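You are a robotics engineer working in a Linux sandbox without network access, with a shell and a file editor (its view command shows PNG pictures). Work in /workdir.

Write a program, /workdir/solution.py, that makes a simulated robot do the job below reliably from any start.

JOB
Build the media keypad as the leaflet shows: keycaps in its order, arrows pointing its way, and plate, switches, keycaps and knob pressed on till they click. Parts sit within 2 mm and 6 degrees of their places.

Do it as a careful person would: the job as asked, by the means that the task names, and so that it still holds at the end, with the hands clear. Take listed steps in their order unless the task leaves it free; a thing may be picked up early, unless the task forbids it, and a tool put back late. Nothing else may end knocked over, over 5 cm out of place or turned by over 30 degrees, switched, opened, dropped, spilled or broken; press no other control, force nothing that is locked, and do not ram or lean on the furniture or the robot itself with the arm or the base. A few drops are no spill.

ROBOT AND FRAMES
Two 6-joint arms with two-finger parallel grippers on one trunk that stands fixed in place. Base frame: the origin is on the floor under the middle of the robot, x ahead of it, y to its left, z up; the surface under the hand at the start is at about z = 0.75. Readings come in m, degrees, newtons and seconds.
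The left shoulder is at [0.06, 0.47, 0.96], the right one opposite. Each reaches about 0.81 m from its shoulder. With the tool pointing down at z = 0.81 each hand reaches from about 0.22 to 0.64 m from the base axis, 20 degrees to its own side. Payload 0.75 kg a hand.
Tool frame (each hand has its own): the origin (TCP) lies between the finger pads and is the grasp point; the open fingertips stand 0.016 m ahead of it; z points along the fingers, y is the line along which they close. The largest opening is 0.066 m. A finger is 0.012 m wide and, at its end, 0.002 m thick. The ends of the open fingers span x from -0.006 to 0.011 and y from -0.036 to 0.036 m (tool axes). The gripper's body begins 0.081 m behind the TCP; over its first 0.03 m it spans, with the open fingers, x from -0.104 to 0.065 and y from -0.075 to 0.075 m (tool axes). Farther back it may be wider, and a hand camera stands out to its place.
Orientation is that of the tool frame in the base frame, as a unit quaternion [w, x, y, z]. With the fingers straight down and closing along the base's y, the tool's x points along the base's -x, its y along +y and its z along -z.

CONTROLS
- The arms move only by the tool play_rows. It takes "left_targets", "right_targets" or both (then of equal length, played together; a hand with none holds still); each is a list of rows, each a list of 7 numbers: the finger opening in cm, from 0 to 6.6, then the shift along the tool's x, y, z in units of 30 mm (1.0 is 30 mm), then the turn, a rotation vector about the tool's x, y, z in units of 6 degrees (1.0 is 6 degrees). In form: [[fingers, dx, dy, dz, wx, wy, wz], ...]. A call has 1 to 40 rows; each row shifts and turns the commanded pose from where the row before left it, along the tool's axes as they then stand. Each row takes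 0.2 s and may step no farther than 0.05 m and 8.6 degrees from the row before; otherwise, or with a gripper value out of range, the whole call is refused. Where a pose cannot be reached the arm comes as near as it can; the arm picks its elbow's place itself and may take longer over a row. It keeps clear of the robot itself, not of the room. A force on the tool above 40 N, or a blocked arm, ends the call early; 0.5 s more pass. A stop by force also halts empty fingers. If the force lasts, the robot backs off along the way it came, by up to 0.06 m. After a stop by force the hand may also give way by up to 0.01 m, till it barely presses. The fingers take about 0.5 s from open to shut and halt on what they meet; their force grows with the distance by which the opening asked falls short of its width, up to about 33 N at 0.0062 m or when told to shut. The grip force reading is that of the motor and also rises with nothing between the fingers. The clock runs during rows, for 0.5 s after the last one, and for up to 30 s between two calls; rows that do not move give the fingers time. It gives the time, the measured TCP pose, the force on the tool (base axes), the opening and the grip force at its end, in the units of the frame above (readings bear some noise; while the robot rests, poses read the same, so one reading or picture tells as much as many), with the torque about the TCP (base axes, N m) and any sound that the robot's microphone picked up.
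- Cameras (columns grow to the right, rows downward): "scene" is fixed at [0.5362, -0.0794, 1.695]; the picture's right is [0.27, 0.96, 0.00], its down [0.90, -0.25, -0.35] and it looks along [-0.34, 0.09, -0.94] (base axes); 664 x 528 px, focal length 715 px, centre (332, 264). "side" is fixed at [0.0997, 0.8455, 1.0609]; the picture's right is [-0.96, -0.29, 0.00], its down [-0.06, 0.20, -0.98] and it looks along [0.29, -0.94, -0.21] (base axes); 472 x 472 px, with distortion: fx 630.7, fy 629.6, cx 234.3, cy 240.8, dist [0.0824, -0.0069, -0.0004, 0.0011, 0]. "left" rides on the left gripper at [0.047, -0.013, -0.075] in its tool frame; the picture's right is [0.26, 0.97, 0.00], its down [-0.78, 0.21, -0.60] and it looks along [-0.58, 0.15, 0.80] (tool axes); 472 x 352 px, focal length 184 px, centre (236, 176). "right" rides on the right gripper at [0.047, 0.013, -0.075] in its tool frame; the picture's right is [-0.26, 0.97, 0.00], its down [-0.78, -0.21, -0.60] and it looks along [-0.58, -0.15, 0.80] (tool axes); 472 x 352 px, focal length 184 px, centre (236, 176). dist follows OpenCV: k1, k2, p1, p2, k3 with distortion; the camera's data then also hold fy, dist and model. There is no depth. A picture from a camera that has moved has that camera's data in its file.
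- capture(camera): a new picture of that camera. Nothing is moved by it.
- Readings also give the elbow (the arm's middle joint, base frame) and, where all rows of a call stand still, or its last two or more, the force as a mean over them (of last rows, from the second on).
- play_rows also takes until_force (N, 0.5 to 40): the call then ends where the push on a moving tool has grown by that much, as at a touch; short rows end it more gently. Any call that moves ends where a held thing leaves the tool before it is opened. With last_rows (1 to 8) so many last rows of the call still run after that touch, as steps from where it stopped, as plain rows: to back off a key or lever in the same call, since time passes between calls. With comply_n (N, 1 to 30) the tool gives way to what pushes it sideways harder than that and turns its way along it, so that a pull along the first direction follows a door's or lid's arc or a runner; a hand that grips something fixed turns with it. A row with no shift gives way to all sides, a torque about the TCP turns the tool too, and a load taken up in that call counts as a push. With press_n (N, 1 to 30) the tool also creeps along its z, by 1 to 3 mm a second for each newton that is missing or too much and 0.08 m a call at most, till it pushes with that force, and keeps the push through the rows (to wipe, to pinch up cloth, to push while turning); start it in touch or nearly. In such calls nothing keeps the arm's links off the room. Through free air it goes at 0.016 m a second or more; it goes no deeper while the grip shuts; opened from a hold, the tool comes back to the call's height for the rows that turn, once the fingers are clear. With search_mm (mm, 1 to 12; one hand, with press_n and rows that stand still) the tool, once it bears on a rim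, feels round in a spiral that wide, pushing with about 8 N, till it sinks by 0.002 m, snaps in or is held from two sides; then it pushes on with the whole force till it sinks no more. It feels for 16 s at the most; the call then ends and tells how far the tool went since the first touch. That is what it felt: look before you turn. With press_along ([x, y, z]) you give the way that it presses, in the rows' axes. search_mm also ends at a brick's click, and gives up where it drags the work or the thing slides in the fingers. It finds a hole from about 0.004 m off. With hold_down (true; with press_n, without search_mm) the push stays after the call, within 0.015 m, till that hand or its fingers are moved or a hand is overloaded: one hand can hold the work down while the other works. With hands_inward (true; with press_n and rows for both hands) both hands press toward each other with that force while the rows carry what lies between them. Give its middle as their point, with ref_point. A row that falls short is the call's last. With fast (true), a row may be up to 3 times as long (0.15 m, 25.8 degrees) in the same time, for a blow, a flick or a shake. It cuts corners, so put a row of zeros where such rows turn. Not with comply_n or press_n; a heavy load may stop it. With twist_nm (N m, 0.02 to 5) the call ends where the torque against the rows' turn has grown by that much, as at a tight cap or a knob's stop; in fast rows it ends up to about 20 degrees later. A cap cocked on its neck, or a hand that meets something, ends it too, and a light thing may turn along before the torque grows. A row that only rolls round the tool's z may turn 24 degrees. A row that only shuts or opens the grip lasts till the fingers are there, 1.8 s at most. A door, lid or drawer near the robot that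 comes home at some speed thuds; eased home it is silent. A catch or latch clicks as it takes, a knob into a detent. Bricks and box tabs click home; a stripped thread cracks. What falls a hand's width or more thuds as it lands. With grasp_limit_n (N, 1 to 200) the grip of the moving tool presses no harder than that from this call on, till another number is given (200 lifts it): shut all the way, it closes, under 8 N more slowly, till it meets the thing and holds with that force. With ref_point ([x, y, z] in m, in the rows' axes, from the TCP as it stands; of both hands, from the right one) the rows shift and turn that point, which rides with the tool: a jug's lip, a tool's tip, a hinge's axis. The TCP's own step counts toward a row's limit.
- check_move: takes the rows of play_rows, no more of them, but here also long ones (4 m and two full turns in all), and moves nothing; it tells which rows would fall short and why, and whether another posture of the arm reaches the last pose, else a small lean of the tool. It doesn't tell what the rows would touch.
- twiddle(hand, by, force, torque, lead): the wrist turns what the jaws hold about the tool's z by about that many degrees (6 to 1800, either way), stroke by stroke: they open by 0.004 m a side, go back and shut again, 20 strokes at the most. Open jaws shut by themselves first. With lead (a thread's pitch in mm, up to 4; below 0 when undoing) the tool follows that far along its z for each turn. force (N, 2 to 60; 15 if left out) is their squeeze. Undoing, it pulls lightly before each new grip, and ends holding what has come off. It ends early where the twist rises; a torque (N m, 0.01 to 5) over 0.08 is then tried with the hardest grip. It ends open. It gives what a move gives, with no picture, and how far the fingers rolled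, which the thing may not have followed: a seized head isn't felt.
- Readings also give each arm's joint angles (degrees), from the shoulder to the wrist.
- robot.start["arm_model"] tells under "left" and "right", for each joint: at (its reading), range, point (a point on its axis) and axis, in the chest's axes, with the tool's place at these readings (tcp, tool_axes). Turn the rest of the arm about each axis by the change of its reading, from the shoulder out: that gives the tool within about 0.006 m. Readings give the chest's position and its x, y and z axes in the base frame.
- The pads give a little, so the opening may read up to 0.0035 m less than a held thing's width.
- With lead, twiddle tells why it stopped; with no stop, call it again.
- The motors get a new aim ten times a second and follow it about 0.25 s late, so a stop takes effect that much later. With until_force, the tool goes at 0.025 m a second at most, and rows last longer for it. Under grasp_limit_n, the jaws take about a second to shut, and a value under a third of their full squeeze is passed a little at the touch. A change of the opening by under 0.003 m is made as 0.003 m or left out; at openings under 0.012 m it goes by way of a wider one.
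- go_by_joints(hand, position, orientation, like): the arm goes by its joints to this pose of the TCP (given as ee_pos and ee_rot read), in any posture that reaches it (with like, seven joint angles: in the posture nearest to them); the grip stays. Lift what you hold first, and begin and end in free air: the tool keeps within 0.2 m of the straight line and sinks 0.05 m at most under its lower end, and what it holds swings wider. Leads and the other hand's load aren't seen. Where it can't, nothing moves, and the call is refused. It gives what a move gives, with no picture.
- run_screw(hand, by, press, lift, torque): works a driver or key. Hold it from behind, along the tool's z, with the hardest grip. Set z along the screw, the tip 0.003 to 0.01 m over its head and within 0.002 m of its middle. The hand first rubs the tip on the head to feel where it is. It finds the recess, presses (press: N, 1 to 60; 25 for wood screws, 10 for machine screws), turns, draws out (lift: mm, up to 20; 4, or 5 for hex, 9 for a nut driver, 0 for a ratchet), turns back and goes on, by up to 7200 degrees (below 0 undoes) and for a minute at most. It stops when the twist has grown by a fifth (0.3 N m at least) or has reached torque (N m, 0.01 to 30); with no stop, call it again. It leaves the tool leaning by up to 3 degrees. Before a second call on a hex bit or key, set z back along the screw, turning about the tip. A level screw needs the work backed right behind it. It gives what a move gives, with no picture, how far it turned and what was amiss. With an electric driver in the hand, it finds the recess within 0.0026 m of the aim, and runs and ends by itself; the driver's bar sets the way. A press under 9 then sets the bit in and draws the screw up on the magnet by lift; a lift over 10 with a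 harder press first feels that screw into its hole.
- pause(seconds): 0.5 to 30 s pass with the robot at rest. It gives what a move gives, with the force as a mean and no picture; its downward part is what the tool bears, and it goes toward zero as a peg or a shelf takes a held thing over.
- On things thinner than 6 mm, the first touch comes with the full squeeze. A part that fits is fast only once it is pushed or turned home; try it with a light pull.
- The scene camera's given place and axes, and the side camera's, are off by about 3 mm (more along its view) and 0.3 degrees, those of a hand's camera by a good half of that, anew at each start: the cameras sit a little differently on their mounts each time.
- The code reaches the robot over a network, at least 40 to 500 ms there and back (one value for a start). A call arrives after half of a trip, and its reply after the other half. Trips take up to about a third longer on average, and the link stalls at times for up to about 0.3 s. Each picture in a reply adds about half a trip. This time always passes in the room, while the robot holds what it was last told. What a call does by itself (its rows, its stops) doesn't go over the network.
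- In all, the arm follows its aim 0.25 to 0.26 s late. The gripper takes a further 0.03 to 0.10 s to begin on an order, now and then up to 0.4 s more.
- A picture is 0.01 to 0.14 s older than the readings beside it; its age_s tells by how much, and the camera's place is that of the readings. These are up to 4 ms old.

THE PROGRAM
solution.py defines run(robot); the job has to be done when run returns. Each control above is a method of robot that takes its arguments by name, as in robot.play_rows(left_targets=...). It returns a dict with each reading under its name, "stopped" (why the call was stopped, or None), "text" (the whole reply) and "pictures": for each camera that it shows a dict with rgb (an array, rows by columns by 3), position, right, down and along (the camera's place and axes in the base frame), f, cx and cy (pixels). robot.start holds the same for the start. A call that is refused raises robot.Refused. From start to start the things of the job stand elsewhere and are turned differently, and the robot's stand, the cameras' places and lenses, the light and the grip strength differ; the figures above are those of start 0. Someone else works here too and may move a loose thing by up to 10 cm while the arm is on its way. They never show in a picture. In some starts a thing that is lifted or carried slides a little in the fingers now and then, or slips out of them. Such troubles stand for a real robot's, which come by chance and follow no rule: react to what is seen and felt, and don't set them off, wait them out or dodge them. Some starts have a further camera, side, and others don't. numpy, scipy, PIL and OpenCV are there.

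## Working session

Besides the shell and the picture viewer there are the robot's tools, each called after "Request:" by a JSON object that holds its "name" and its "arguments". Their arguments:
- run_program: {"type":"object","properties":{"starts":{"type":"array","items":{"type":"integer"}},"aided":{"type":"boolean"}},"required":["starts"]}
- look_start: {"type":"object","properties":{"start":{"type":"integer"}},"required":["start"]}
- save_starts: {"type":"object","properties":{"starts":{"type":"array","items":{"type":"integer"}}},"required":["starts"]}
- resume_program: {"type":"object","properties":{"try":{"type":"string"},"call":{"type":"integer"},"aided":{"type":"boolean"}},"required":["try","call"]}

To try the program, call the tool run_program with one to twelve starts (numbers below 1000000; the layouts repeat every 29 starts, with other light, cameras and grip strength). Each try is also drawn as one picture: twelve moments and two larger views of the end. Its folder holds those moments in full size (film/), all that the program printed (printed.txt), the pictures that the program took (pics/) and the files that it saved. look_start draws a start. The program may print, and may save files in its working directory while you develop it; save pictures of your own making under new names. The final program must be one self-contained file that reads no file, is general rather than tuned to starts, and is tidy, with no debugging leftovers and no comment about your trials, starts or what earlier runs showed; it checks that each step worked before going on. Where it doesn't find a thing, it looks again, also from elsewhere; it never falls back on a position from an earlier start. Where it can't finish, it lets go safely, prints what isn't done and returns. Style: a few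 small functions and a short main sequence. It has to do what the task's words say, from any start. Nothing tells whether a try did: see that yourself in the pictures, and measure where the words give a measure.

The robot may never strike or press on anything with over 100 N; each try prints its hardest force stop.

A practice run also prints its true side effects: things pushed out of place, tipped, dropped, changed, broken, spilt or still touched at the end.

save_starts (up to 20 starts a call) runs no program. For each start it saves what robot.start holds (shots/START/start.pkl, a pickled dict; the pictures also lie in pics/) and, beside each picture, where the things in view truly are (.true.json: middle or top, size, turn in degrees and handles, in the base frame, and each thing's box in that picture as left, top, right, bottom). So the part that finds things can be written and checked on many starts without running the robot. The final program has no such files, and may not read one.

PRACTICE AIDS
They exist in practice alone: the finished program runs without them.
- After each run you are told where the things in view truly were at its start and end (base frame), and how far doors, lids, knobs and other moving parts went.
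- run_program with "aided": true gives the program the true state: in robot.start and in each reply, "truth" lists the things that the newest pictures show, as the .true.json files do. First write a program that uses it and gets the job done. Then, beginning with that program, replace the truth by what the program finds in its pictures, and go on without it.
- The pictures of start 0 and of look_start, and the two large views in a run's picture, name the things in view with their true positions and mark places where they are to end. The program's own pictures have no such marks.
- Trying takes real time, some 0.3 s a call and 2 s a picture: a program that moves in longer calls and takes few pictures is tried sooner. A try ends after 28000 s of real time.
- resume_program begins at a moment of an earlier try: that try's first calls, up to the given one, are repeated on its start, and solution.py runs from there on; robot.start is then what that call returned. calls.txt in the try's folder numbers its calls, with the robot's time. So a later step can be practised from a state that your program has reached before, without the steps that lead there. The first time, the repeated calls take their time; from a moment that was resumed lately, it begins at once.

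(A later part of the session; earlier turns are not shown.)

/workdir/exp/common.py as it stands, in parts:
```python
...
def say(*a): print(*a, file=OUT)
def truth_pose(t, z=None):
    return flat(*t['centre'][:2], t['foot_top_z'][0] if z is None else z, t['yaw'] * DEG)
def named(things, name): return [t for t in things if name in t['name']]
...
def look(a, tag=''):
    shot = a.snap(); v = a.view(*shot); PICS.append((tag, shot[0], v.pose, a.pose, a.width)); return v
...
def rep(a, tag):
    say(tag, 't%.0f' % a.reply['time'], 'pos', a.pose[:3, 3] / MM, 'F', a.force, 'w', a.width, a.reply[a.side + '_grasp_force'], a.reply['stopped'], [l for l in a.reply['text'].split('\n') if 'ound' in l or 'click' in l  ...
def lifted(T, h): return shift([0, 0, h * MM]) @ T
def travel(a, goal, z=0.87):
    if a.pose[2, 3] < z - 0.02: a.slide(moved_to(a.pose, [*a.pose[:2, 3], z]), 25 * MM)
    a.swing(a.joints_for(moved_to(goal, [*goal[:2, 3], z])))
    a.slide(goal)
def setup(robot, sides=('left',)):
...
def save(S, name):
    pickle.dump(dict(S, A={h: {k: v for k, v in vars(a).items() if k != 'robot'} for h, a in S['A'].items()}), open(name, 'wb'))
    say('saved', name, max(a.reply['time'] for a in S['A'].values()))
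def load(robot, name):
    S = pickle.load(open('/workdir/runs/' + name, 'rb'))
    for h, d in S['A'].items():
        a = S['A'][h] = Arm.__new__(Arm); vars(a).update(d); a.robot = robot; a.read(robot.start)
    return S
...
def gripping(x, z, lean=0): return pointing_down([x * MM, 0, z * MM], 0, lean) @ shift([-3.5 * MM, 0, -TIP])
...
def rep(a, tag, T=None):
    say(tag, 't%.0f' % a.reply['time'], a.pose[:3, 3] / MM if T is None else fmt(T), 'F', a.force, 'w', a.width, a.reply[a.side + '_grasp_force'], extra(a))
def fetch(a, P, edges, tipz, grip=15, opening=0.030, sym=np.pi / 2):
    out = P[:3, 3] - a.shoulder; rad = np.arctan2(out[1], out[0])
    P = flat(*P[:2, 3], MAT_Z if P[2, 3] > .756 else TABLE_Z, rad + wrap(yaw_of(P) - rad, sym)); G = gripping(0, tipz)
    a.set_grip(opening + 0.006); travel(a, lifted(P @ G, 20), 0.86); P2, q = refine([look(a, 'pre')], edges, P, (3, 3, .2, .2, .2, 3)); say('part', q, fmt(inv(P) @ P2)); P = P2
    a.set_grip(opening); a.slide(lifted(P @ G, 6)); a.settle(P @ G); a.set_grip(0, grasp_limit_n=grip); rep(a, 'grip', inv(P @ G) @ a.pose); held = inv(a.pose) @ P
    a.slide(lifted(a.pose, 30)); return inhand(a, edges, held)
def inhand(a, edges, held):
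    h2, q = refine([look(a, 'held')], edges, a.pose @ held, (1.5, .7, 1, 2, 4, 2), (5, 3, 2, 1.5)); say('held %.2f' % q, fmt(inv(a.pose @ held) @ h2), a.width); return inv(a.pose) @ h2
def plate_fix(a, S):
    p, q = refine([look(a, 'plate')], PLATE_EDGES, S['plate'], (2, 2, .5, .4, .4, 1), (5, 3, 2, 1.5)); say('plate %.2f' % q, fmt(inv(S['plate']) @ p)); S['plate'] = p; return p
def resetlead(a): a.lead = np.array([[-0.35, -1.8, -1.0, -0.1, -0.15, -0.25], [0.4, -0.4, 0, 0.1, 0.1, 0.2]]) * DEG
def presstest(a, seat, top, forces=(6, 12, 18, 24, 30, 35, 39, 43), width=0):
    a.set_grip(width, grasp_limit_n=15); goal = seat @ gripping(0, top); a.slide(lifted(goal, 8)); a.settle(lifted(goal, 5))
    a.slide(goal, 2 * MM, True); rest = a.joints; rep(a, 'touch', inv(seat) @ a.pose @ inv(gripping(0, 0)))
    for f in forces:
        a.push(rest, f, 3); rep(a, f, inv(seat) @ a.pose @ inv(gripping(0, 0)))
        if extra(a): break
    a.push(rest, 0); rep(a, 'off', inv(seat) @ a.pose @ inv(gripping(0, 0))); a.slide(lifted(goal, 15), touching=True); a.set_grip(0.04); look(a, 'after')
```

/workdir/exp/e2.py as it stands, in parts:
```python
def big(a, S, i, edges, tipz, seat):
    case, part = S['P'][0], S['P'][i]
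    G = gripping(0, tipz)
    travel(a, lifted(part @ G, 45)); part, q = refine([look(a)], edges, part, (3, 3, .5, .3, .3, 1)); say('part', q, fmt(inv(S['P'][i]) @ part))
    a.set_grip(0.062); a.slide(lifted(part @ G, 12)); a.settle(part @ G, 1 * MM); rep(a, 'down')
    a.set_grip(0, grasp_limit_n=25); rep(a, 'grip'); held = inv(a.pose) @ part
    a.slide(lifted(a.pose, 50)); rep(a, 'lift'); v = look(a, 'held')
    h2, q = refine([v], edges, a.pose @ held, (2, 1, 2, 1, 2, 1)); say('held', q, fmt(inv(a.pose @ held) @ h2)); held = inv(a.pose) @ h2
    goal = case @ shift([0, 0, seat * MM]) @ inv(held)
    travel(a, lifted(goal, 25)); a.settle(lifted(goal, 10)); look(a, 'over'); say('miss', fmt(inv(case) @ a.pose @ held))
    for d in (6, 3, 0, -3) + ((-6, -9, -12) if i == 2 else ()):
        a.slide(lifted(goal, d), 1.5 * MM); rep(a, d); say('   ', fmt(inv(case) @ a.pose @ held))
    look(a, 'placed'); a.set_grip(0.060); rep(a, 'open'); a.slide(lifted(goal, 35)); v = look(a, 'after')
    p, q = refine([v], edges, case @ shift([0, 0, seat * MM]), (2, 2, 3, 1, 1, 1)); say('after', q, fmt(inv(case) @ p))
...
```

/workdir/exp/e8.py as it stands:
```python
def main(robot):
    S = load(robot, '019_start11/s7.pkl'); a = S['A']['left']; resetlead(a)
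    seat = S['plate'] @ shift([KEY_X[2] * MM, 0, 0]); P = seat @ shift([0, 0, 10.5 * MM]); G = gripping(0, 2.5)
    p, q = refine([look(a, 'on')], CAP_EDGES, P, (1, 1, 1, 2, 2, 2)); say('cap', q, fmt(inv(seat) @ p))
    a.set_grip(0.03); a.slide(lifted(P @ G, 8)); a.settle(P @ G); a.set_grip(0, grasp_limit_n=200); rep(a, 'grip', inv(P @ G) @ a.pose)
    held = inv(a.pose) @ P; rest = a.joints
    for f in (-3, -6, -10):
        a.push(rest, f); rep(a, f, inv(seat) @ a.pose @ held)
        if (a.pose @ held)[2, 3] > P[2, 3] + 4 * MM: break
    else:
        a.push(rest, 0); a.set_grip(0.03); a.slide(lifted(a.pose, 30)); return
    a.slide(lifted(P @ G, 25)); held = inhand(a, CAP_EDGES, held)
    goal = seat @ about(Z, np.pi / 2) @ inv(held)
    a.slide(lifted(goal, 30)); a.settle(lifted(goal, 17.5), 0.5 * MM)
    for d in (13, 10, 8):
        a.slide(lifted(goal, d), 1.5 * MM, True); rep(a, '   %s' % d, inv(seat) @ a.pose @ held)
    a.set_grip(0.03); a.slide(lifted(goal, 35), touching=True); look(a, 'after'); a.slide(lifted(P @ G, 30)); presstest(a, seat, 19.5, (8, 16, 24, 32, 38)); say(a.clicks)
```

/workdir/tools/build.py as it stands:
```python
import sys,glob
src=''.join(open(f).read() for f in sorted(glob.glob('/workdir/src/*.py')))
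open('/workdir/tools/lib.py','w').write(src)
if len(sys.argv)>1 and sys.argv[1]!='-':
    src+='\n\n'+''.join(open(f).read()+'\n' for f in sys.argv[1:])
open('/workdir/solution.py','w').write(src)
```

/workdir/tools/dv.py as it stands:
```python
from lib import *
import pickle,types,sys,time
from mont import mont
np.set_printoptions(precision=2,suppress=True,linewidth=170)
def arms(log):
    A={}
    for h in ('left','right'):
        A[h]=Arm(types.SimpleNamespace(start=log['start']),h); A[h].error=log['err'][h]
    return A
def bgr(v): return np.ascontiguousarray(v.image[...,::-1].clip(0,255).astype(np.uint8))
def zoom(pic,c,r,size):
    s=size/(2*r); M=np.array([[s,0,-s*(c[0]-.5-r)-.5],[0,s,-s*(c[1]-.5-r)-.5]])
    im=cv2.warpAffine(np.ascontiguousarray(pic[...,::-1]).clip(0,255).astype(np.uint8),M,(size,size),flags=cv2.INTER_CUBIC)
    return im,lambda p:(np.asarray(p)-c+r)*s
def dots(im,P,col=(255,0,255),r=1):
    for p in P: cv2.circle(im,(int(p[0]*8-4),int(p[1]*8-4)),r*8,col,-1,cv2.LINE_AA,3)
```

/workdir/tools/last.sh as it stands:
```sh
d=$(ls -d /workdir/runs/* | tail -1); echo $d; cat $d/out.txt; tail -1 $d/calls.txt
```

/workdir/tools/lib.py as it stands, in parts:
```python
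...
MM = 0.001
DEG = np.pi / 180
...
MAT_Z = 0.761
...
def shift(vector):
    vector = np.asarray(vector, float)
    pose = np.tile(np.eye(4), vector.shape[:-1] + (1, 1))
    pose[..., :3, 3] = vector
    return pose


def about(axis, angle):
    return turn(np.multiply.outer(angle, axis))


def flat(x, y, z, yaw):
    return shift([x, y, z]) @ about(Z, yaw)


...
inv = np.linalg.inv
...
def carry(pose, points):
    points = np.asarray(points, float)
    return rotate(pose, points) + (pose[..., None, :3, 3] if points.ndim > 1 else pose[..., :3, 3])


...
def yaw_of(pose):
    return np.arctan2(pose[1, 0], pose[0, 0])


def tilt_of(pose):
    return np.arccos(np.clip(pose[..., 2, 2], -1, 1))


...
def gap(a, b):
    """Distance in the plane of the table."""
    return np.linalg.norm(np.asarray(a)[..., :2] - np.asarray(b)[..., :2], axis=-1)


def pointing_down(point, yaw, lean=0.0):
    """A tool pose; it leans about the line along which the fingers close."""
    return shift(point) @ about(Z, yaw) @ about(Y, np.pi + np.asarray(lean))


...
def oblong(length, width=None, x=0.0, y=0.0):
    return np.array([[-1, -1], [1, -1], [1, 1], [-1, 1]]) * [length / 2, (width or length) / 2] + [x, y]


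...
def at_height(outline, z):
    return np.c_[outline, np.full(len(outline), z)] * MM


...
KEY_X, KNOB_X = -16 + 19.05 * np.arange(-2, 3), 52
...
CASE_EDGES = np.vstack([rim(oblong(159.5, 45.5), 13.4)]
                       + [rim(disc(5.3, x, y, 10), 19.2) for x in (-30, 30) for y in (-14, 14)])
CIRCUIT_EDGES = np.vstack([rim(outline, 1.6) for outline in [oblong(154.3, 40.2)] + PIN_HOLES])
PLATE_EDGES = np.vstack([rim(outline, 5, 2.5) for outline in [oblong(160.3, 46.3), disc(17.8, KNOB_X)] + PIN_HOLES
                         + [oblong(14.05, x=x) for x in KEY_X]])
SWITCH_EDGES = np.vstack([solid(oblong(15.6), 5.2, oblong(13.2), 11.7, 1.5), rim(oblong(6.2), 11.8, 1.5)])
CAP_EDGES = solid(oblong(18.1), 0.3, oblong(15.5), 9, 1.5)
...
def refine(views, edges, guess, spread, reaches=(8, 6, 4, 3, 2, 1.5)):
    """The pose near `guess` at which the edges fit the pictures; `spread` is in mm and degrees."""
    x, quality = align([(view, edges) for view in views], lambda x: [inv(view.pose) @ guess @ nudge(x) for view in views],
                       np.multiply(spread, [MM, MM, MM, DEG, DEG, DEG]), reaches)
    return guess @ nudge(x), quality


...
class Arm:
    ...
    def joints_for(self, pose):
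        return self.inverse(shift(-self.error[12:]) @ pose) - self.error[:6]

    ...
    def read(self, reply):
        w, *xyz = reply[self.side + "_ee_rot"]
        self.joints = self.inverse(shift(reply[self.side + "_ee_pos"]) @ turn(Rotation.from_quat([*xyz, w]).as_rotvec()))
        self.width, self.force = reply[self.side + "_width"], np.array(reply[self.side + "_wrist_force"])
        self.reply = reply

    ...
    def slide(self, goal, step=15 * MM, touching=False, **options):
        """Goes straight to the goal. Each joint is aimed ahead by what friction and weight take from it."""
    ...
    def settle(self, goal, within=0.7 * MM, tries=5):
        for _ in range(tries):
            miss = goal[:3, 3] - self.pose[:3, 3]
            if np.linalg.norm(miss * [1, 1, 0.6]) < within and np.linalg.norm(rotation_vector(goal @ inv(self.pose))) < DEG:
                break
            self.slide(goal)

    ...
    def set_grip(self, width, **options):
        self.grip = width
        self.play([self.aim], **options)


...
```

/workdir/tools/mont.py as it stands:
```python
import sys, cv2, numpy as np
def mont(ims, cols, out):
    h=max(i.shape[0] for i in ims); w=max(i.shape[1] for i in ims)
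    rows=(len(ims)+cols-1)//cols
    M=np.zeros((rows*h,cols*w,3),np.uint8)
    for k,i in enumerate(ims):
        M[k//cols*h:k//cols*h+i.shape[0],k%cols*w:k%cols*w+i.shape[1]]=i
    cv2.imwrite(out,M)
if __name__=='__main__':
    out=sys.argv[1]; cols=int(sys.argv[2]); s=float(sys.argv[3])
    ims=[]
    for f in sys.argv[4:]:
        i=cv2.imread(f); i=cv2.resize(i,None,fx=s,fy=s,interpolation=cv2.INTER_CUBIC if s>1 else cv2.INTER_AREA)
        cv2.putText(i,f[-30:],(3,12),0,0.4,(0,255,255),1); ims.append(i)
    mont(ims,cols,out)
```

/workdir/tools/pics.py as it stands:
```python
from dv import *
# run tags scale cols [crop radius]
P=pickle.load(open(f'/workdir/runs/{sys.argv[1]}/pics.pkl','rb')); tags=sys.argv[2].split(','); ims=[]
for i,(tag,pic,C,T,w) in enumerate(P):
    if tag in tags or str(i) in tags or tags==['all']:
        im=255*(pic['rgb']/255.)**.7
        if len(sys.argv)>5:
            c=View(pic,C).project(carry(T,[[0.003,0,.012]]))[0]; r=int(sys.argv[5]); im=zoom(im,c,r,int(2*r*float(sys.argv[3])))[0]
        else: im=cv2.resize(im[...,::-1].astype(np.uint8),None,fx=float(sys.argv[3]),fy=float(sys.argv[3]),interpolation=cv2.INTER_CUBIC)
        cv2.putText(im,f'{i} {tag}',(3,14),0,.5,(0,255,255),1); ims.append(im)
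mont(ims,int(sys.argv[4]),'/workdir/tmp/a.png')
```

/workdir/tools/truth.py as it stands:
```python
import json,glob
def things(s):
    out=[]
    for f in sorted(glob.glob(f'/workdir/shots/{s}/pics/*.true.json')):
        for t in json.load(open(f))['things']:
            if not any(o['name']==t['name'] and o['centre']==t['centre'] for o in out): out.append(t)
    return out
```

Request:
{"name": "resume_program", "arguments": {"try": "019_start11", "call": 268}}

```text
start 11: the program ran to its end; ended at 367 s after 40 calls; force stops 1, the hardest at 41 N; side effects: none; picture: runs/020_start11/film.png
truly, at the start (base frame, m): keypad case middle [0.395, 0.11, 0.774], turned -90.0 degrees; keypad circuit board middle [0.385, 0.305, 0.779], turned -90.0 degrees; switch plate middle [0.295, 0.305, 0.771], turned -90.0 degrees; key switch middle [0.381, 0.001, 0.768], turned 171.0 degrees; key switch middle [0.345, -0.117, 0.768], turned -145.0 degrees; key switch middle [0.376, -0.158, 0.768], turned 86.0 degrees; key switch middle [0.237, -0.083, 0.768], turned 12.0 degrees; key switch middle [0.28, -0.198, 0.758], turned 12.0 degrees; keycap middle [0.307, 0.051, 0.765], turned -9.0 degrees; keycap middle [0.443, 0.02, 0.765], turned 129.0 degrees; keycap middle [0.461, 0.087, 0.754], turned -179.0 degrees; keycap middle [0.243, 0.072, 0.765], turned -136.0 degrees; keycap middle [0.328, -0.174, 0.765], turned 126.0 degrees; knurled knob middle [0.433, -0.101, 0.769], turned -124.0 degrees; project board middle [0.34, 0.11, 0.759], turned -90.0 degrees; leaflet middle [0.568, 0.11, 0.883], turned -90.0 degrees
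truly, at the end (base frame, m): keypad case middle [0.396, 0.109, 0.774], turned -90.0 degrees; keypad circuit board middle [0.396, 0.109, 0.79], turned -90.0 degrees; switch plate middle [0.396, 0.109, 0.784], turned -90.0 degrees; key switch middle [0.396, 0.125, 0.789], turned 180.0 degrees; key switch middle [0.346, -0.118, 0.768], turned -145.0 degrees; key switch middle [0.377, -0.159, 0.768], turned 86.0 degrees; key switch middle [0.238, -0.084, 0.768], turned 12.0 degrees; key switch middle [0.28, -0.198, 0.758], turned 12.0 degrees; keycap middle [0.308, 0.05, 0.765], turned -9.0 degrees; keycap middle [0.444, 0.019, 0.765], turned 129.0 degrees; keycap middle [0.461, 0.087, 0.754], turned -179.0 degrees; keycap middle [0.396, 0.124, 0.797], turned -91.0 degrees; keycap middle [0.328, -0.175, 0.765], turned 126.0 degrees; knurled knob middle [0.434, -0.102, 0.769], turned -124.0 degrees; project board middle [0.341, 0.109, 0.759], turned -90.0 degrees; leaflet middle [0.568, 0.11, 0.883], turned -90.0 degrees
```

```bash
sh /workdir/tools/last.sh; cd /workdir/tools; python3 pics.py 020_start11 all 4 4 45
```

```text
/workdir/runs/020_start11
cap 0.48164314923076534 [-0.11  0.23 11.05  0.21  0.78 -0.99]
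grip t331 [ 1.8  -0.45  0.8   0.09  0.16 -0.18] F [ 1.9 -1.1  0.4] w 0.0169 33.0 []
-3 t332 [ 0.36  0.3  10.91  0.01 -0.16  0.16] F [-0.2  1.1 -5.7] w 0.0169 32.7 []
-6 t334 [ 2.6   2.48 16.01  0.5  -0.64  0.14] F [ 4.9 -3.3 -5.7] w 0.0169 33.1 []
held 0.47 [-0.14 -0.24  0.02 -0.33  2.01  0.23] 0.0169
   13 t343 [ 0.3  -0.22 12.62 -0.09 -0.01 90.06] F [ 1.5 -0.1  3.3] w 0.0169 33.7 []
   10 t344 [ 0.17 -0.26 10.12 -0.08 -0.01 90.07] F [-0.1 -0.8  4.9] w 0.0169 32.9 []
   8 t345 [ 0.17 -0.26 10.12 -0.08 -0.01 90.07] F [-5.   5.7  5.7] w 0.0169 32.9 []
touch t358 [-0.26 -1.09 19.5  -0.27  0.14 -0.18] F [-5.1  5.7  3.6] w 0.0 10.6 []
8 t359 [-0.26 -1.2  19.4  -0.27  0.15 -0.01] F [-0.5 -0.8  4.6] w 0.0 10.6 []
16 t360 [-0.33 -1.21 19.41 -0.35  0.06 -0.02] F [ 0.6 -0.3 10.9] w 0.0 11.5 []
24 t361 [-0.25 -1.16 19.29 -0.18  0.07 -0.01] F [ 5.1 -3.9 19.5] w 0.0 11.3 []
32 t362 [-0.34 -1.23 19.28 -0.1  -0.01 -0.01] F [-2.1  1.1 25.7] w 0.0 10.5 []
38 t363 [-0.24 -1.13 19.19 -0.1  -0.01 -0.01] F [ 3.9 -4.2 32.3] w 0.0 10.2 []
off t365 [-0.31 -1.39 19.5  -0.26 -0.02 -0.01] F [-0.1 -0.8 -2.1] w 0.0 10.9 []
0
308 366.7 s capture
```

View /workdir/tmp/a.png

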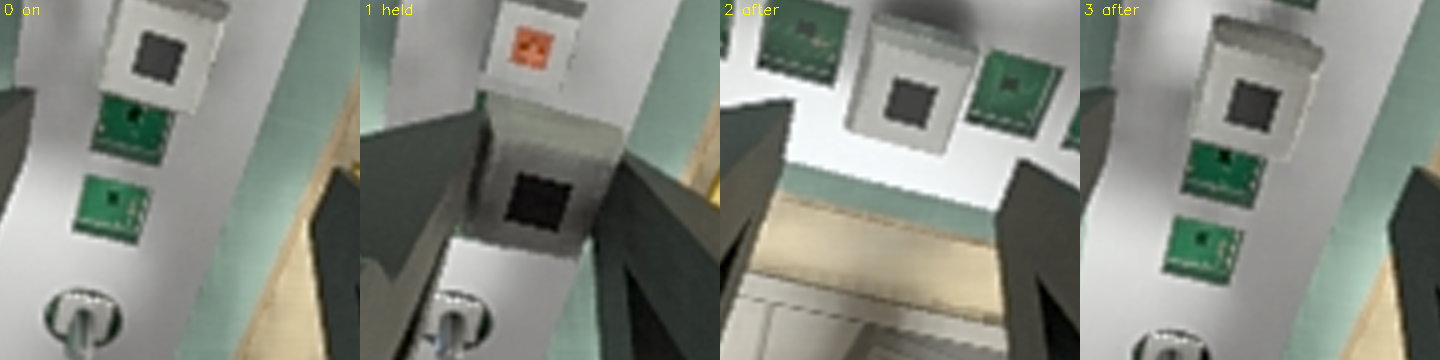

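```bash
cd /workdir; cat >> exp/common.py <<'E'
def stab(a, S, edges, held, x, seatz, rim):
    seat = lambda: S['plate'] @ shift([x * MM, 0, 0])
    for k in range(6):
        goal = seat() @ inv(held)
        a.slide(lifted(goal, rim + 6), touching=k > 0); plate_fix(a, S); goal = seat() @ inv(held)
        a.settle(lifted(goal, rim + 2.5), 0.7 * MM); rep(a, 'hover', inv(seat()) @ a.pose @ held)
        a.slide(lifted(goal, rim - 2), 1.5 * MM, True); rep(a, '   in', inv(seat()) @ a.pose @ held)
        a.slide(lifted(goal, seatz - 1), 1.5 * MM, True); rep(a, '   low', inv(seat()) @ a.pose @ held)
        if (inv(seat()) @ a.pose @ held)[2, 3] < (rim - 2.5) * MM: break
    a.set_grip(0.032); a.slide(lifted(goal, rim + 18), touching=True); look(a, 'after')
    return seat()
E
cat > exp/e9.py <<'E'
def main(robot):
    S = load(robot, '019_start11/s7.pkl'); a = S['A']['left']; resetlead(a)
    t = [t for t in named(S['things'], 'key switch') if abs(t['centre'][1] + 0.083) < .002][0]
    held = fetch(a, S['fix'] @ truth_pose(t), SWITCH_EDGES, 6.5, 200)
    travel(a, S['plate'] @ shift([KEY_X[3] * MM, 0, 25 * MM]) @ inv(held), 0.85)
    presstest(a, stab(a, S, SWITCH_EDGES, held, KEY_X[3], 1, 5), 16, (8, 14, 20, 26, 32, 38))
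    seat = S['plate'] @ shift([KEY_X[2] * MM, 0, 0]); P = seat @ shift([0, 0, 10.9 * MM]); G = gripping(0, 2.5)
    a.set_grip(0.03); a.slide(lifted(P @ G, 18)); a.slide(lifted(P @ G, 8)); a.settle(P @ G); a.set_grip(0, grasp_limit_n=200); held = inv(a.pose) @ P
    a.slide(lifted(P @ G, 25), touching=True); held = inhand(a, CAP_EDGES, held)
    presstest(a, stab(a, S, CAP_EDGES, held, KEY_X[3], 10.5, 15), 19.5, (8, 14, 20, 26, 32, 38)); say(a.clicks); save(S, 's8.pkl')
E
python3 tools/build.py exp/common.py exp/e9.py
```

```text
(no output)
```

Request:
{"name": "resume_program", "arguments": {"try": "019_start11", "call": 268}}

```text
start 11: the program ran to its end; ended at 386 s after 69 calls; force stops 0; side effects: none; picture: runs/021_start11/film.png
truly, at the start (base frame, m): keypad case middle [0.395, 0.11, 0.774], turned -90.0 degrees; keypad circuit board middle [0.385, 0.305, 0.779], turned -90.0 degrees; switch plate middle [0.295, 0.305, 0.771], turned -90.0 degrees; key switch middle [0.381, 0.001, 0.768], turned 171.0 degrees; key switch middle [0.345, -0.117, 0.768], turned -145.0 degrees; key switch middle [0.376, -0.158, 0.768], turned 86.0 degrees; key switch middle [0.237, -0.083, 0.768], turned 12.0 degrees; key switch middle [0.28, -0.198, 0.758], turned 12.0 degrees; keycap middle [0.307, 0.051, 0.765], turned -9.0 degrees; keycap middle [0.443, 0.02, 0.765], turned 129.0 degrees; keycap middle [0.461, 0.087, 0.754], turned -179.0 degrees; keycap middle [0.243, 0.072, 0.765], turned -136.0 degrees; keycap middle [0.328, -0.174, 0.765], turned 126.0 degrees; knurled knob middle [0.433, -0.101, 0.769], turned -124.0 degrees; project board middle [0.34, 0.11, 0.759], turned -90.0 degrees; leaflet middle [0.568, 0.11, 0.883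], turned -90.0 degrees
truly, at the end (base frame, m): keypad case middle [0.396, 0.109, 0.774], turned -90.0 degrees; keypad circuit board middle [0.396, 0.109, 0.79], turned -90.0 degrees; switch plate middle [0.396, 0.109, 0.784], turned -90.0 degrees; key switch middle [0.396, 0.125, 0.789], turned -180.0 degrees; key switch middle [0.346, -0.118, 0.768], turned -145.0 degrees; key switch middle [0.377, -0.159, 0.768], turned 86.0 degrees; key switch middle [0.396, 0.106, 0.789], turned 0.0 degrees; key switch middle [0.28, -0.198, 0.758], turned 12.0 degrees; keycap middle [0.308, 0.05, 0.765], turned -9.0 degrees; keycap middle [0.444, 0.019, 0.765], turned 129.0 degrees; keycap middle [0.461, 0.087, 0.754], turned -179.0 degrees; keycap middle [0.396, 0.106, 0.797], turned 178.0 degrees; keycap middle [0.328, -0.175, 0.765], turned 126.0 degrees; knurled knob middle [0.434, -0.102, 0.769], turned -124.0 degrees; project board middle [0.341, 0.109, 0.759], turned -90.0 degrees; leaflet middle [0.568, 0.11, 0.883], turned -90.0 degrees
```

```bash
sh /workdir/tools/last.sh
```

```text
/workdir/runs/021_start11
part 0.6271053451064215 [ 1.36  0.41  0.03 -0.    0.02  0.04]
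grip t335 [ 0.19  0.8   1.23 -0.2   0.17  0.04] F [-0.2  3.   1.9] w 0.0144 33.2 []
held 0.65 [ 0.14  0.62  0.33 -0.62  1.38 -0.38] 0.0144
plate 0.61 [ 0.14  0.19  0.32  0.02  0.09 -0.14]
hover t342 [ 0.06  0.44  7.8   0.13 -0.02 -0.04] F [ 2.4 -0.5  4. ] w 0.0144 33.1 []
   in t343 [ 0.42 -0.25  3.49  0.14 -0.01 -0.03] F [ 1.3 -0.7  3. ] w 0.0144 32.6 []
   low t344 [ 0.54  0.07  1.78  0.31 -0.16 -0.01] F [-3.   1.4  4. ] w 0.0144 33.4 []
touch t355 [-0.6  -0.93 16.01 -0.01  0.1  -0.08] F [ 0.5 -1.8  4.5] w 0.0 18.3 []
8 t356 [-0.46 -0.89 14.81  0.   -0.06 -0.08] F [ 5.9 -8.6  5.2] w 0.0 18.8 ['heard: snap']
off t357 [-1.68 -2.14 15.23 -0.41  0.16 -0.08] F [ 1.4 -1.5 -1.3] w 0.0 18.9 []
held 0.40 [-0.26 -0.05 -0.2  -0.18  0.1  -0.03] 0.0171
plate 0.58 [-0.09 -0.15 -0.15  0.12 -0.07 -0.02]
hover t368 [ 0.17  0.29 17.78 -0.02 -0.13  0.23] F [ 2.9 -1.5 -0.8] w 0.0171 32.4 []
   in t370 [ 0.01 -0.12 13.09 -0.09 -0.05 -0.07] F [ 0.9 -0.1  3.2] w 0.0171 33.0 []
   low t371 [ 0.21  0.04 11.88 -0.01 -0.12 -0.07] F [-1.2  1.4  6.8] w 0.0171 33.1 []
touch t381 [ 1.39  0.51 20.54  0.22 -0.48 -0.08] F [-5.9  5.2  3.3] w 0.0 10.4 []
8 t382 [ 1.27  0.25 20.55  0.05 -0.32 -0.08] F [-4.5  5.   4.4] w 0.0 10.7 []
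14 t383 [ 0.77  0.   19.54  0.14 -0.4  -0.07] F [ 5.2 -5.4 10.7] w 0.0 11.3 ['heard: snap']
off t384 [ 0.34 -0.88 19.65 -0.11 -0.17 -0.24] F [ 0.  -1.  -0.2] w 0.0 10.5 []
2
saved s8.pkl 385.9
337 386.0 s capture
```

```bash
cd /workdir/tools; python3 - <<'E'
from dv import *
from truth import things
for s in range(29):
    T=things(s); b=[t for t in T if 'circuit' in t['name']][0]; B=flat(*b['centre'][:2],MAT_Z,b['yaw']*DEG)@shift([.195,-.045,0])
    c=[t for t in T if 'case' in t['name']][0]; o=[]; n=0
    for t in T:
        if t['name'] in('key switch','keycap','knurled knob'):
            n+=1; p=carry(inv(B),np.array(t['centre']))/MM; r=min(gap(t['centre'],[.06,y]) for y in(.47,-.47))
            if t['tilt']>4 or abs(t['foot_top_z'][0]-.761)>.0015 or r>.58: o.append('%s(%.0f,%.0f,%.0f)T%d%s'%({'key switch':'S','keycap':'C','knurled knob':'K'}[t['name']],*p,t['tilt'],' r%.2f'%r if r>.56 else ''))
    p=carry(inv(B),np.array(c['centre']))/MM
    print(s,'B(%.0f,%.0f)'%(*B[:2,3]*1000,),'case(%.0f,%.0f)y%d r%.2f'%(*p[:2],c['yaw'],gap(c['centre'],[.06,.47])),'' if n==11 else 'n%d'%n,*o)
E
```

```text
0 B(340,60) case(-34,11)y3 r0.48  S(-67,-114,-4)T0 S(307,-117,-4)T0 S(99,122,-4)T104 r0.59 C(43,96,4)T0 r0.59 C(104,-111,1)T46
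1 B(344,44) case(-29,-44)y-148 r0.46  S(41,62,7)T0 r0.58 S(144,-126,-4)T104 S(192,-135,-4)T146 S(237,-130,-4)T104
2 B(390,160) case(18,63)y-100 r0.51  S(200,101,7)T0 r0.61 S(264,-118,-4)T104 S(169,-120,-4)T104 S(317,-53,-4)T104 C(223,-130,-7)T180 K(297,116,2)T34
3 B(336,214) case(-15,4)y-67 r0.37  S(258,122,-4)T104 r0.59 S(336,71,-4)T104 S(324,-91,-4)T146
4 B(387,73) case(11,21)y32 r0.54  C(321,45,-7)T180 C(137,100,4)T0 r0.59 K(315,-28,-1)T90
5 B(490,110) case(12,-10)y157 r0.56  S(312,82,-4)T104 r0.58 S(164,98,7)T0 r0.67 S(39,96,7)T0 r0.66 C(120,-16,4)T0 r0.62 C(121,84,4)T0 r0.69 K(166,22,8)T0 r0.61
6 B(340,60) case(-69,21)y174 r0.45  S(218,-127,-4)T104
7 B(440,60) case(-20,-5)y15 r0.54  S(52,43,7)T0 r0.63 S(101,71,7)T0 r0.62 S(74,-20,7)T0 r0.58 C(159,120,-7)T180 r0.62 C(51,92,4)T0 r0.66 C(325,57,-7)T180
8 B(330,155) case(-41,-24)y-162 r0.37 
9 B(339,65) case(-49,4)y-21 r0.45  S(309,-21,-4)T0 C(302,13,0)T45
10 B(340,210) case(-14,-20)y-5 r0.36  S(-93,-135,-4)T147 C(263,-131,-7)T180
11 B(340,110) case(0,55)y-90 r0.49  S(308,-60,-3)T73 C(90,103,4)T0 r0.59 C(23,121,-7)T180
12 B(390,110) case(0,55)y-90 r0.53  C(73,121,-7)T180 r0.63 C(109,71,4)T0 r0.62 K(192,-125,-1)T90
13 B(390,60) case(-41,1)y-7 r0.50  S(136,-77,8)T5 C(300,24,1)T46
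14 B(340,210) case(-18,-73)y89 r0.32  S(203,82,7)T0 r0.59 S(138,119,-4)T104 r0.56 S(200,-120,-3)T73 C(324,-54,-7)T180
15 B(390,210) case(-38,-8)y168 r0.39  S(29,124,-4)T104 S(320,-32,-4)T104
16 B(340,160) case(-17,-64)y-105 r0.36  C(305,63,-7)T0
17 B(381,64) case(-57,-4)y5 r0.47  S(34,91,7)T0 r0.60 C(262,119,-7)T0 C(320,54,-7)T180 K(177,122,-1)T90 r0.57
18 B(340,160) case(14,-61)y45 r0.39  S(164,120,-4)T0 r0.61 S(298,116,-4)T0 C(322,56,-7)T180
19 B(390,155) case(0,54)y-90 r0.50  S(346,-49,-4)T0
20 B(440,210) case(-36,-5)y173 r0.44  S(-30,-123,-4)T146 S(323,116,-3)T73 r0.61 S(192,102,7)T0 r0.66 C(195,-113,0)T37 C(254,-128,-7)T180 C(104,-110,1)T47 K(281,44,8)T0 r0.58
21 B(439,12) case(-20,-49)y139 r0.55 
22 B(390,110) case(0,55)y-90 r0.53  S(24,-131,-4)T104 C(318,-103,-7)T180 C(105,74,4)T0 r0.62 C(301,-9,1)T47
23 B(339,66) case(-25,11)y28 r0.48  S(322,-61,-4)T146 C(338,90,-7)T0
24 B(439,62) case(-58,-2)y12 r0.52  S(-37,-120,-3)T73 C(326,-24,-7)T180 K(264,-115,-1)T90
25 B(329,57) case(-63,14)y1 r0.45  C(316,101,-7)T180 C(320,-4,-7)T180
26 B(490,210) case(-44,-13)y175 r0.47  S(257,41,7)T0 r0.63 S(126,52,7)T0 r0.62 S(324,33,-4)T146 r0.58 C(169,31,4)T0 r0.63 C(242,133,-7)T180 r0.71 C(118,100,4)T0 r0.65 K(254,-25,8)T0 r0.59
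27 B(328,120) case(-19,6)y-24 r0.43  S(330,75,-4)T104 C(315,-76,-7)T0
28 B(390,210) case(0,55)y-90 r0.46  S(228,-124,-4)T0 S(209,65,7)T0 r0.61 C(265,93,4)T0 r0.59 C(194,120,-7)T180 r0.64 C(131,104,4)T0 r0.58
```

```bash
cd /workdir; python3 - <<'E'
s=open('exp/e2.py').read()
s=s[:s.index('def main')].replace("for d in (6, 3, 0, -3) + ((-6, -9, -12) if i == 2 else ()):","for d in (6, 3, 0, -2):").replace("1.5 * MM); rep","1.5 * MM, True); rep").replace("a.slide(lifted(goal, 35))","a.slide(lifted(goal, 35), touching=True)")
s+='''def main(robot):
    S = setup(robot); a = S['A']['left']; case = S['P'][0]; G = gripping(0, 4)
    travel(a, lifted(case @ G, 50)); case, q = refine([look(a)], CASE_EDGES, case, (3, 3, .5, .3, .3, 1))
    a.slide(lifted(case @ G, 12)); a.settle(case @ G, MM); a.set_grip(0, grasp_limit_n=200); rep(a, 'case grip'); a.slide(lifted(a.pose, 60)); rep(a, 'up'); look(a, 'case')
    case = shift([-0.05, 0.02, 0]) @ case; goal = case @ about(Z, np.pi) @ G
    travel(a, lifted(goal, 20)); a.settle(lifted(goal, 5), MM); a.slide(lifted(goal, -1), 2 * MM, True); a.set_grip(0.064); a.slide(lifted(goal, 50), touching=True); look(a, 'case')
    travel(a, lifted(case @ G, 50)); case, q = refine([look(a, 'case')], CASE_EDGES, case, (3, 3, .5, .3, .3, 1)); S['P'][0] = case
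    big(a, S, 1, CIRCUIT_EDGES, -3.5, 19.2); big(a, S, 2, PLATE_EDGES, 0.3, 21.5)
    presstest(a, case, 26.5, (10, 16, 22, 26, 30, 34, 38, 41), 0.028); S['plate'] = case @ shift([0, 0, 20.6 * MM]); save(S, 's3.pkl')
    t = [t for t in named(S['things'], 'keycap') if abs(t['centre'][1] - 0.051) < .002][0]
    P = S['fix'] @ truth_pose(t); P = flat(*P[:2, 3], MAT_Z, yaw_of(P) - np.pi / 2)
    travel(a, lifted(P @ gripping(0, 2), 25)); P, q = refine([look(a, 'pre')], CAP_EDGES, P, (3, 3, .2, .2, .2, 3)); say('cap', q)
    G = gripping(0, 5, -42 * DEG); a.set_grip(0.032); travel(a, P @ G @ shift([0, 0, -0.03])); a.slide(P @ G @ shift([0, 0, -0.012])); a.settle(P @ G); look(a, 'lean'); a.set_grip(0, grasp_limit_n=200); rep(a, 'grip', inv(P @ G) @ a.pose)
    held = inv(a.pose) @ P; a.slide(lifted(a.pose, 40)); held = inhand(a, CAP_EDGES, held)
    Q = flat(0.33, 0.22, MAT_Z, -60 * DEG) @ about(Y, 94 * DEG)
    corners = np.vstack([at_height(oblong(18), 0), at_height(oblong(15.5), 9)]); Q[2, 3] += MAT_Z - carry(Q, corners)[:, 2].min()
    goal = Q @ inv(held); say('goal lean', tilt_of(goal) / DEG, goal[2, 3], a.joints_for(goal) / DEG)
    travel(a, lifted(goal, 25)); a.slide(lifted(goal, 8)); a.settle(lifted(goal, 4)); a.slide(lifted(goal, 0), 1.5 * MM, True); rep(a, 'down', inv(goal) @ a.pose); look(a, 'side')
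    a.set_grip(0.028); look(a, 'side'); a.slide(a.pose @ shift([0, 0, -0.03]), touching=True); look(a, 'side'); save(S, 's9.pkl')
'''
open('exp/e10.py','w').write(s)
E
python3 tools/build.py exp/common.py exp/e10.py
```

```text
(no output)
```

Request:
{"name": "run_program", "arguments": {"starts": [11], "aided": true}}

```text
start 11: the program ran to its end; ended at 131 s after 134 calls; force stops 1, the hardest at 40 N; side effects: kp plate is still touched; picture: runs/022_start11/film.png
truly, at the start (base frame, m): keypad case middle [0.395, 0.11, 0.774], turned -90.0 degrees; keypad circuit board middle [0.385, 0.305, 0.779], turned -90.0 degrees; switch plate middle [0.295, 0.305, 0.771], turned -90.0 degrees; key switch middle [0.381, 0.001, 0.768], turned 171.0 degrees; key switch middle [0.345, -0.117, 0.768], turned -145.0 degrees; key switch middle [0.376, -0.158, 0.768], turned 86.0 degrees; key switch middle [0.237, -0.083, 0.768], turned 12.0 degrees; key switch middle [0.28, -0.198, 0.758], turned 12.0 degrees; keycap middle [0.307, 0.051, 0.765], turned -9.0 degrees; keycap middle [0.443, 0.02, 0.765], turned 129.0 degrees; keycap middle [0.461, 0.087, 0.754], turned -179.0 degrees; keycap middle [0.243, 0.072, 0.765], turned -136.0 degrees; keycap middle [0.328, -0.174, 0.765], turned 126.0 degrees; knurled knob middle [0.433, -0.101, 0.769], turned -124.0 degrees; project board middle [0.34, 0.11, 0.759], turned -90.0 degrees; leaflet middle [0.568, 0.11, 0.883], turned -90.0 degrees
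truly, at the end (base frame, m): keypad case middle [0.346, 0.13, 0.774], turned 89.0 degrees; keypad circuit board middle [0.346, 0.129, 0.79], turned -91.0 degrees; switch plate middle [0.346, 0.13, 0.785], turned -91.0 degrees; key switch middle [0.381, 0.001, 0.768], turned 171.0 degrees; key switch middle [0.345, -0.117, 0.768], turned -145.0 degrees; key switch middle [0.376, -0.158, 0.768], turned 86.0 degrees; key switch middle [0.237, -0.083, 0.768], turned 12.0 degrees; key switch middle [0.28, -0.198, 0.758], turned 12.0 degrees; keycap middle [0.307, 0.051, 0.765], turned -9.0 degrees; keycap middle [0.443, 0.02, 0.765], turned 129.0 degrees; keycap middle [0.461, 0.087, 0.754], turned -179.0 degrees; keycap middle [0.243, 0.072, 0.765], turned -136.0 degrees; keycap middle [0.328, -0.174, 0.765], turned 126.0 degrees; knurled knob middle [0.433, -0.101, 0.769], turned -124.0 degrees; project board middle [0.34, 0.11, 0.759], turned -90.0 degrees; leaflet middle [0.568, 0.11, 0.883], turned -90.0 degrees
```

```bash
sh /workdir/tools/last.sh | grep -vE "^ +\[|^[0-9-]+ t[0-9]+ \[[34][0-9][0-9]"; cd /workdir/tools; python3 pics.py 022_start11 case,lean,side 0.9 4
```

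```text
/workdir/runs/022_start11
left 0.7239962209569226 [ 0.57  0.01 -0.01 -2.07  0.5   2.98] [-2.31 -0.86  2.2 ] [4.89 4.27 0.27]
case grip t29 [397.46 108.36 781.64] F [-0.5  0.6  4.8] w 0.0458 33.1 []
up t31 [394.99 110.89 829.78] F [  2.1  -2.4 -13.1] w 0.0458 33.6 []
part 0.7796125998971594 [-0.02  0.45 -0.25 -0.02  0.11  0.05]
down t56 [388.55 302.7  780.57] F [-6.3  3.9  2.4] w 0.0638 0.0 []
grip t57 [388.86 302.28 780.78] F [-5.   3.4  3. ] w 0.039 22.6 []
lift t59 [390.83 300.73 833.06] F [-0.3 -0.4 -5.9] w 0.039 22.6 []
held 0.7370709603475055 [ 0.5   0.77 -0.19 -0.18  0.03 -0.32]
miss [ 0.29 -0.46 28.63 -0.06  0.    0.08]
open t71 [346.02 130.21 792.45] F [-3.   3.5  1.2] w 0.06 0.0 []
after 0.6841147824892541 [-1.71  0.27 20.59  0.09  0.14  0.08]
part 0.7608699687128304 [-0.41  0.33  0.26  0.01 -0.   -0.03]
down t80 [297.88 303.77 785.3 ] F [-3.2  3.3  3.6] w 0.0631 0.0 []
grip t81 [299.54 302.43 784.98] F [0.7 2.3 2.7] w 0.0456 23.1 []
lift t82 [300.54 300.96 838.37] F [-0.8 -0.5 -6.3] w 0.0456 23.0 []
held 0.5162512170363507 [ 0.29  1.72 -0.32  0.45 -0.16  0.41]
miss [ 0.33 -0.31 31.45 -0.17  0.02 -0.27]
open t95 [346.41 128.67 799.06] F [0.3 0.5 0.8] w 0.0597 0.1 []
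after 0.7666610195832156 [-0.16  0.18 21.36 -0.16 -0.23 -0.17]
touch t104 [-2.04 -0.67 26.34  0.09  0.34 -0.04] F [ 2.2 -1.8  7.8] w 0.0279 0.0 []
10 t105 [-1.66 -0.66 26.35  0.02  0.09 -0.04] F [ 4.  -4.2  8.4] w 0.0277 0.0 []
16 t106 [-1.75 -0.93 26.24  0.11  0.01 -0.04] F [ 1.5 -0.9 13. ] w 0.0277 0.0 []
22 t108 [-1.74 -1.11 26.23  0.19 -0.06  0.13] F [ 2.6 -2.9 19.9] w 0.0277 0.1 []
26 t109 [-1.94 -1.12 26.03  0.19 -0.06  0.29] F [ 3.1 -1.1 22. ] w 0.0277 0.0 []
30 t110 [-1.74 -1.31 26.03  0.19 -0.06  0.29] F [ 2.7 -2.9 25.2] w 0.0277 0.1 []
34 t111 [-1.3  -1.19 25.22  0.2  -0.22  0.3 ] F [-0.3  1.  27. ] w 0.0274 0.1 ['heard: snap']
off t112 [-1.59 -1.1  25.43  0.19  0.1  -0.03] F [-1.   0.6 -1.3] w 0.0277 0.1 []
saved s3.pkl 114.3
cap 0.5777317152783704
grip t131 [-12.87  22.79 -20.43  -3.33  -2.11  -0.03] F [ 1.2 16.4 31. ] w 0.0196 33.1 []
Traceback (most recent call last):
  File "solution.py", line 513, in run
    try: main(robot)
         ~~~~^^^^^^^
  File "solution.py", line 578, in main
    held = inv(a.pose) @ P; a.slide(lifted(a.pose, 40)); held = inhand(a, CAP_EDGES, held)
                            ~~~~~~~^^^^^^^^^^^^^^^^^^^^
  File "solution.py", line 379, in slide
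    self.play(aims, **options)
    ~~~~~~~~~^^^^^^^^^^^^^^^^^
  File "solution.py", line 365, in play
    self.read(self.robot.play_rows(**{self.side + "_targets": rows.tolist()}, **options))
              ~~~~~~~~~~~~~~~~~~~~^^^^^^^^^^^^^^^^^^^^^^^^^^^^^^^^^^^^^^^^^^^^^^^^^^^^^^
Refused: row 1 steps farther than a row can; nothing moved

133 131.3 s play_rows
```

View /workdir/tmp/a.png

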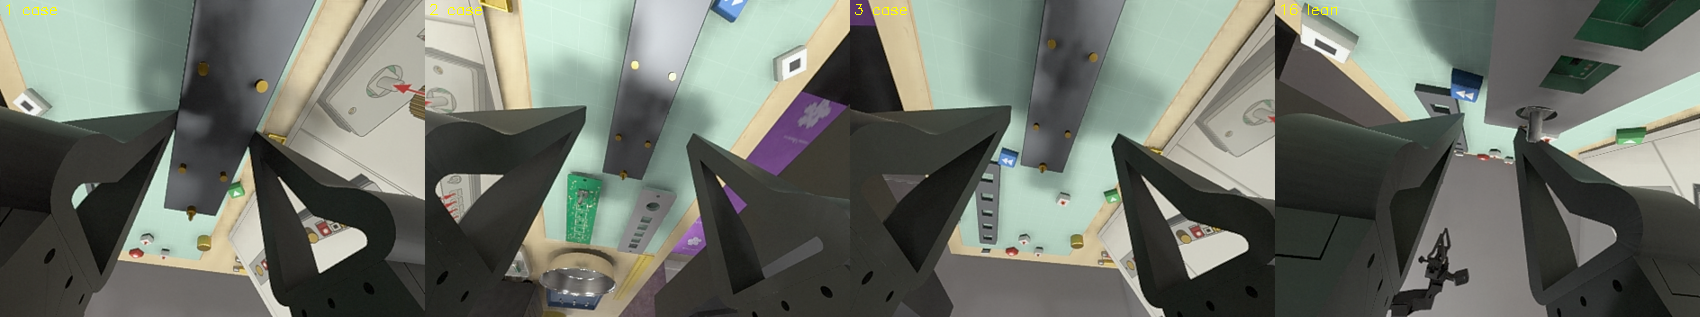

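```bash
cd /workdir; grep " 114\.[0-9] s" runs/022_start11/calls.txt; python3 - <<'E'
s=open('exp/e10.py').read()
s="def main(robot):\n    S = load(robot, '022_start11/s3.pkl'); a = S['A']['left']\n"+s[s.index("    t = [t for t in named(S['things'], 'keycap')"):]
s=s.replace('-42 * DEG','42 * DEG').replace("flat(0.33, 0.22, MAT_Z, -60 * DEG) @ about(Y, 94 * DEG)","flat(0.275, 0.10, MAT_Z, -90 * DEG) @ about(Y, -94 * DEG)")
s=s.replace("a.slide(a.pose @ shift([0, 0, -0.03]), touching=True); look(a, 'side');","a.slide(a.pose @ shift([0, 0, -0.03]), touching=True); look(a, 'side'); travel(a, pointing_down([.275, .1, .80], -30 * DEG)); look(a, 'side');")
open('exp/e11.py','w').write(s)
E
python3 tools/build.py exp/common.py exp/e11.py
```

```text
116 114.3 s play_rows
117 114.3 s capture
```

Request:
{"name": "resume_program", "arguments": {"try": "022_start11", "call": 117}}

```text
start 11: the program ran to its end; ended at 120 s after 7 calls; force stops 0; side effects: none; picture: runs/023_start11/film.png
truly, at the start (base frame, m): keypad case middle [0.395, 0.11, 0.774], turned -90.0 degrees; keypad circuit board middle [0.385, 0.305, 0.779], turned -90.0 degrees; switch plate middle [0.295, 0.305, 0.771], turned -90.0 degrees; key switch middle [0.381, 0.001, 0.768], turned 171.0 degrees; key switch middle [0.345, -0.117, 0.768], turned -145.0 degrees; key switch middle [0.376, -0.158, 0.768], turned 86.0 degrees; key switch middle [0.237, -0.083, 0.768], turned 12.0 degrees; key switch middle [0.28, -0.198, 0.758], turned 12.0 degrees; keycap middle [0.307, 0.051, 0.765], turned -9.0 degrees; keycap middle [0.443, 0.02, 0.765], turned 129.0 degrees; keycap middle [0.461, 0.087, 0.754], turned -179.0 degrees; keycap middle [0.243, 0.072, 0.765],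 turned -136.0 degrees; keycap middle [0.328, -0.174, 0.765], turned 126.0 degrees; knurled knob middle [0.433, -0.101, 0.769], turned -124.0 degrees; project board middle [0.34, 0.11, 0.759], turned -90.0 degrees; leaflet middle [0.568, 0.11, 0.883], turned -90.0 degrees
truly, at the end (base frame, m): keypad case middle [0.344, 0.132, 0.774], turned 90.0 degrees; keypad circuit board middle [0.344, 0.131, 0.79], turned -90.0 degrees; switch plate middle [0.344, 0.132, 0.784], turned -90.0 degrees; key switch middle [0.381, 0.001, 0.768], turned 171.0 degrees; key switch middle [0.345, -0.117, 0.768], turned -145.0 degrees; key switch middle [0.376, -0.158, 0.768], turned 86.0 degrees; key switch middle [0.237, -0.083, 0.768], turned 12.0 degrees; key switch middle [0.28, -0.198, 0.758], turned 12.0 degrees; keycap middle [0.307, 0.051, 0.765], turned -9.0 degrees; keycap middle [0.443, 0.02, 0.765], turned 129.0 degrees; keycap middle [0.461, 0.087, 0.754], turned -179.0 degrees; keycap middle [0.243, 0.072, 0.765], turned -136.0 degrees; keycap middle [0.328, -0.174, 0.765], turned 126.0 degrees; knurled knob middle [0.433, -0.101, 0.769], turned -124.0 degrees; project board middle [0.34, 0.11, 0.759], turned -90.0 degrees; leaflet middle [0.568, 0.11, 0.883], turned -90.0 degrees
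```

```bash
sh /workdir/tools/last.sh; cd /workdir/tools; python3 pics.py 023_start11 lean,held,side 2.5 6 60
```

```text
/workdir/runs/023_start11
cap 0.5088021745584183
Traceback (most recent call last):
  File "solution.py", line 513, in run
    try: main(robot)
         ~~~~^^^^^^^
  File "solution.py", line 556, in main
    G = gripping(0, 5, 42 * DEG); a.set_grip(0.032); travel(a, P @ G @ shift([0, 0, -0.03])); a.slide(P @ G @ shift([0, 0, -0.012])); a.settle(P @ G); look(a, 'lean'); a.set_grip(0, grasp_limit_n=200); rep(a, 'grip', inv(P @ G) @ a.pose)
                                                     ~~~~~~^^^^^^^^^^^^^^^^^^^^^^^^^^^^^^^^^
  File "solution.py", line 491, in travel
    a.swing(a.joints_for(moved_to(goal, [*goal[:2, 3], z])))
    ~~~~~~~^^^^^^^^^^^^^^^^^^^^^^^^^^^^^^^^^^^^^^^^^^^^^^^^^
  File "solution.py", line 356, in swing
    self.read(self.robot.go_by_joints(hand=self.side, position=pose[:3, 3].tolist(), orientation=[w, *xyz],
              ~~~~~~~~~~~~~~~~~~~~~~~^^^^^^^^^^^^^^^^^^^^^^^^^^^^^^^^^^^^^^^^^^^^^^^^^^^^^^^^^^^^^^^^^^^^^^
Refused: it found no way there; nothing moved

123 120.1 s play_rowsTraceback (most recent call last):
  File "/workdir/tools/pics.py", line 11, in <module>
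    mont(ims,int(sys.argv[4]),'/workdir/tmp/a.png')
    ~~~~^^^^^^^^^^^^^^^^^^^^^^^^^^^^^^^^^^^^^^^^^^^
  File "/workdir/tools/mont.py", line 3, in mont
    h=max(i.shape[0] for i in ims); w=max(i.shape[1] for i in ims)
ValueError: max() iterable argument is empty
```

View /workdir/tmp/a.png

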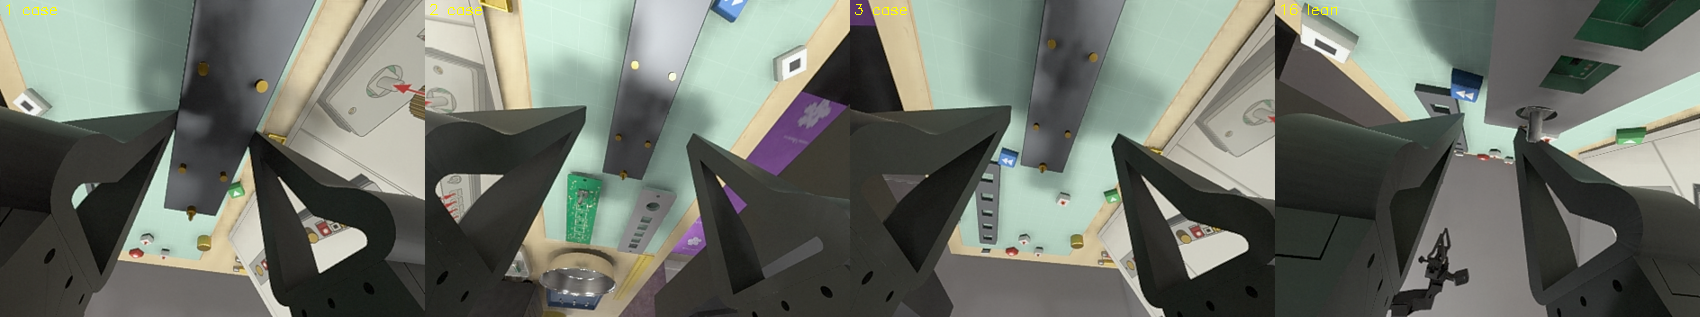

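```bash
cd /workdir; sed -i 's/yaw_of(P) - np.pi \/ 2)/yaw_of(P))/' exp/e11.py; python3 tools/build.py exp/common.py exp/e11.py
```

```text
(no output)
```

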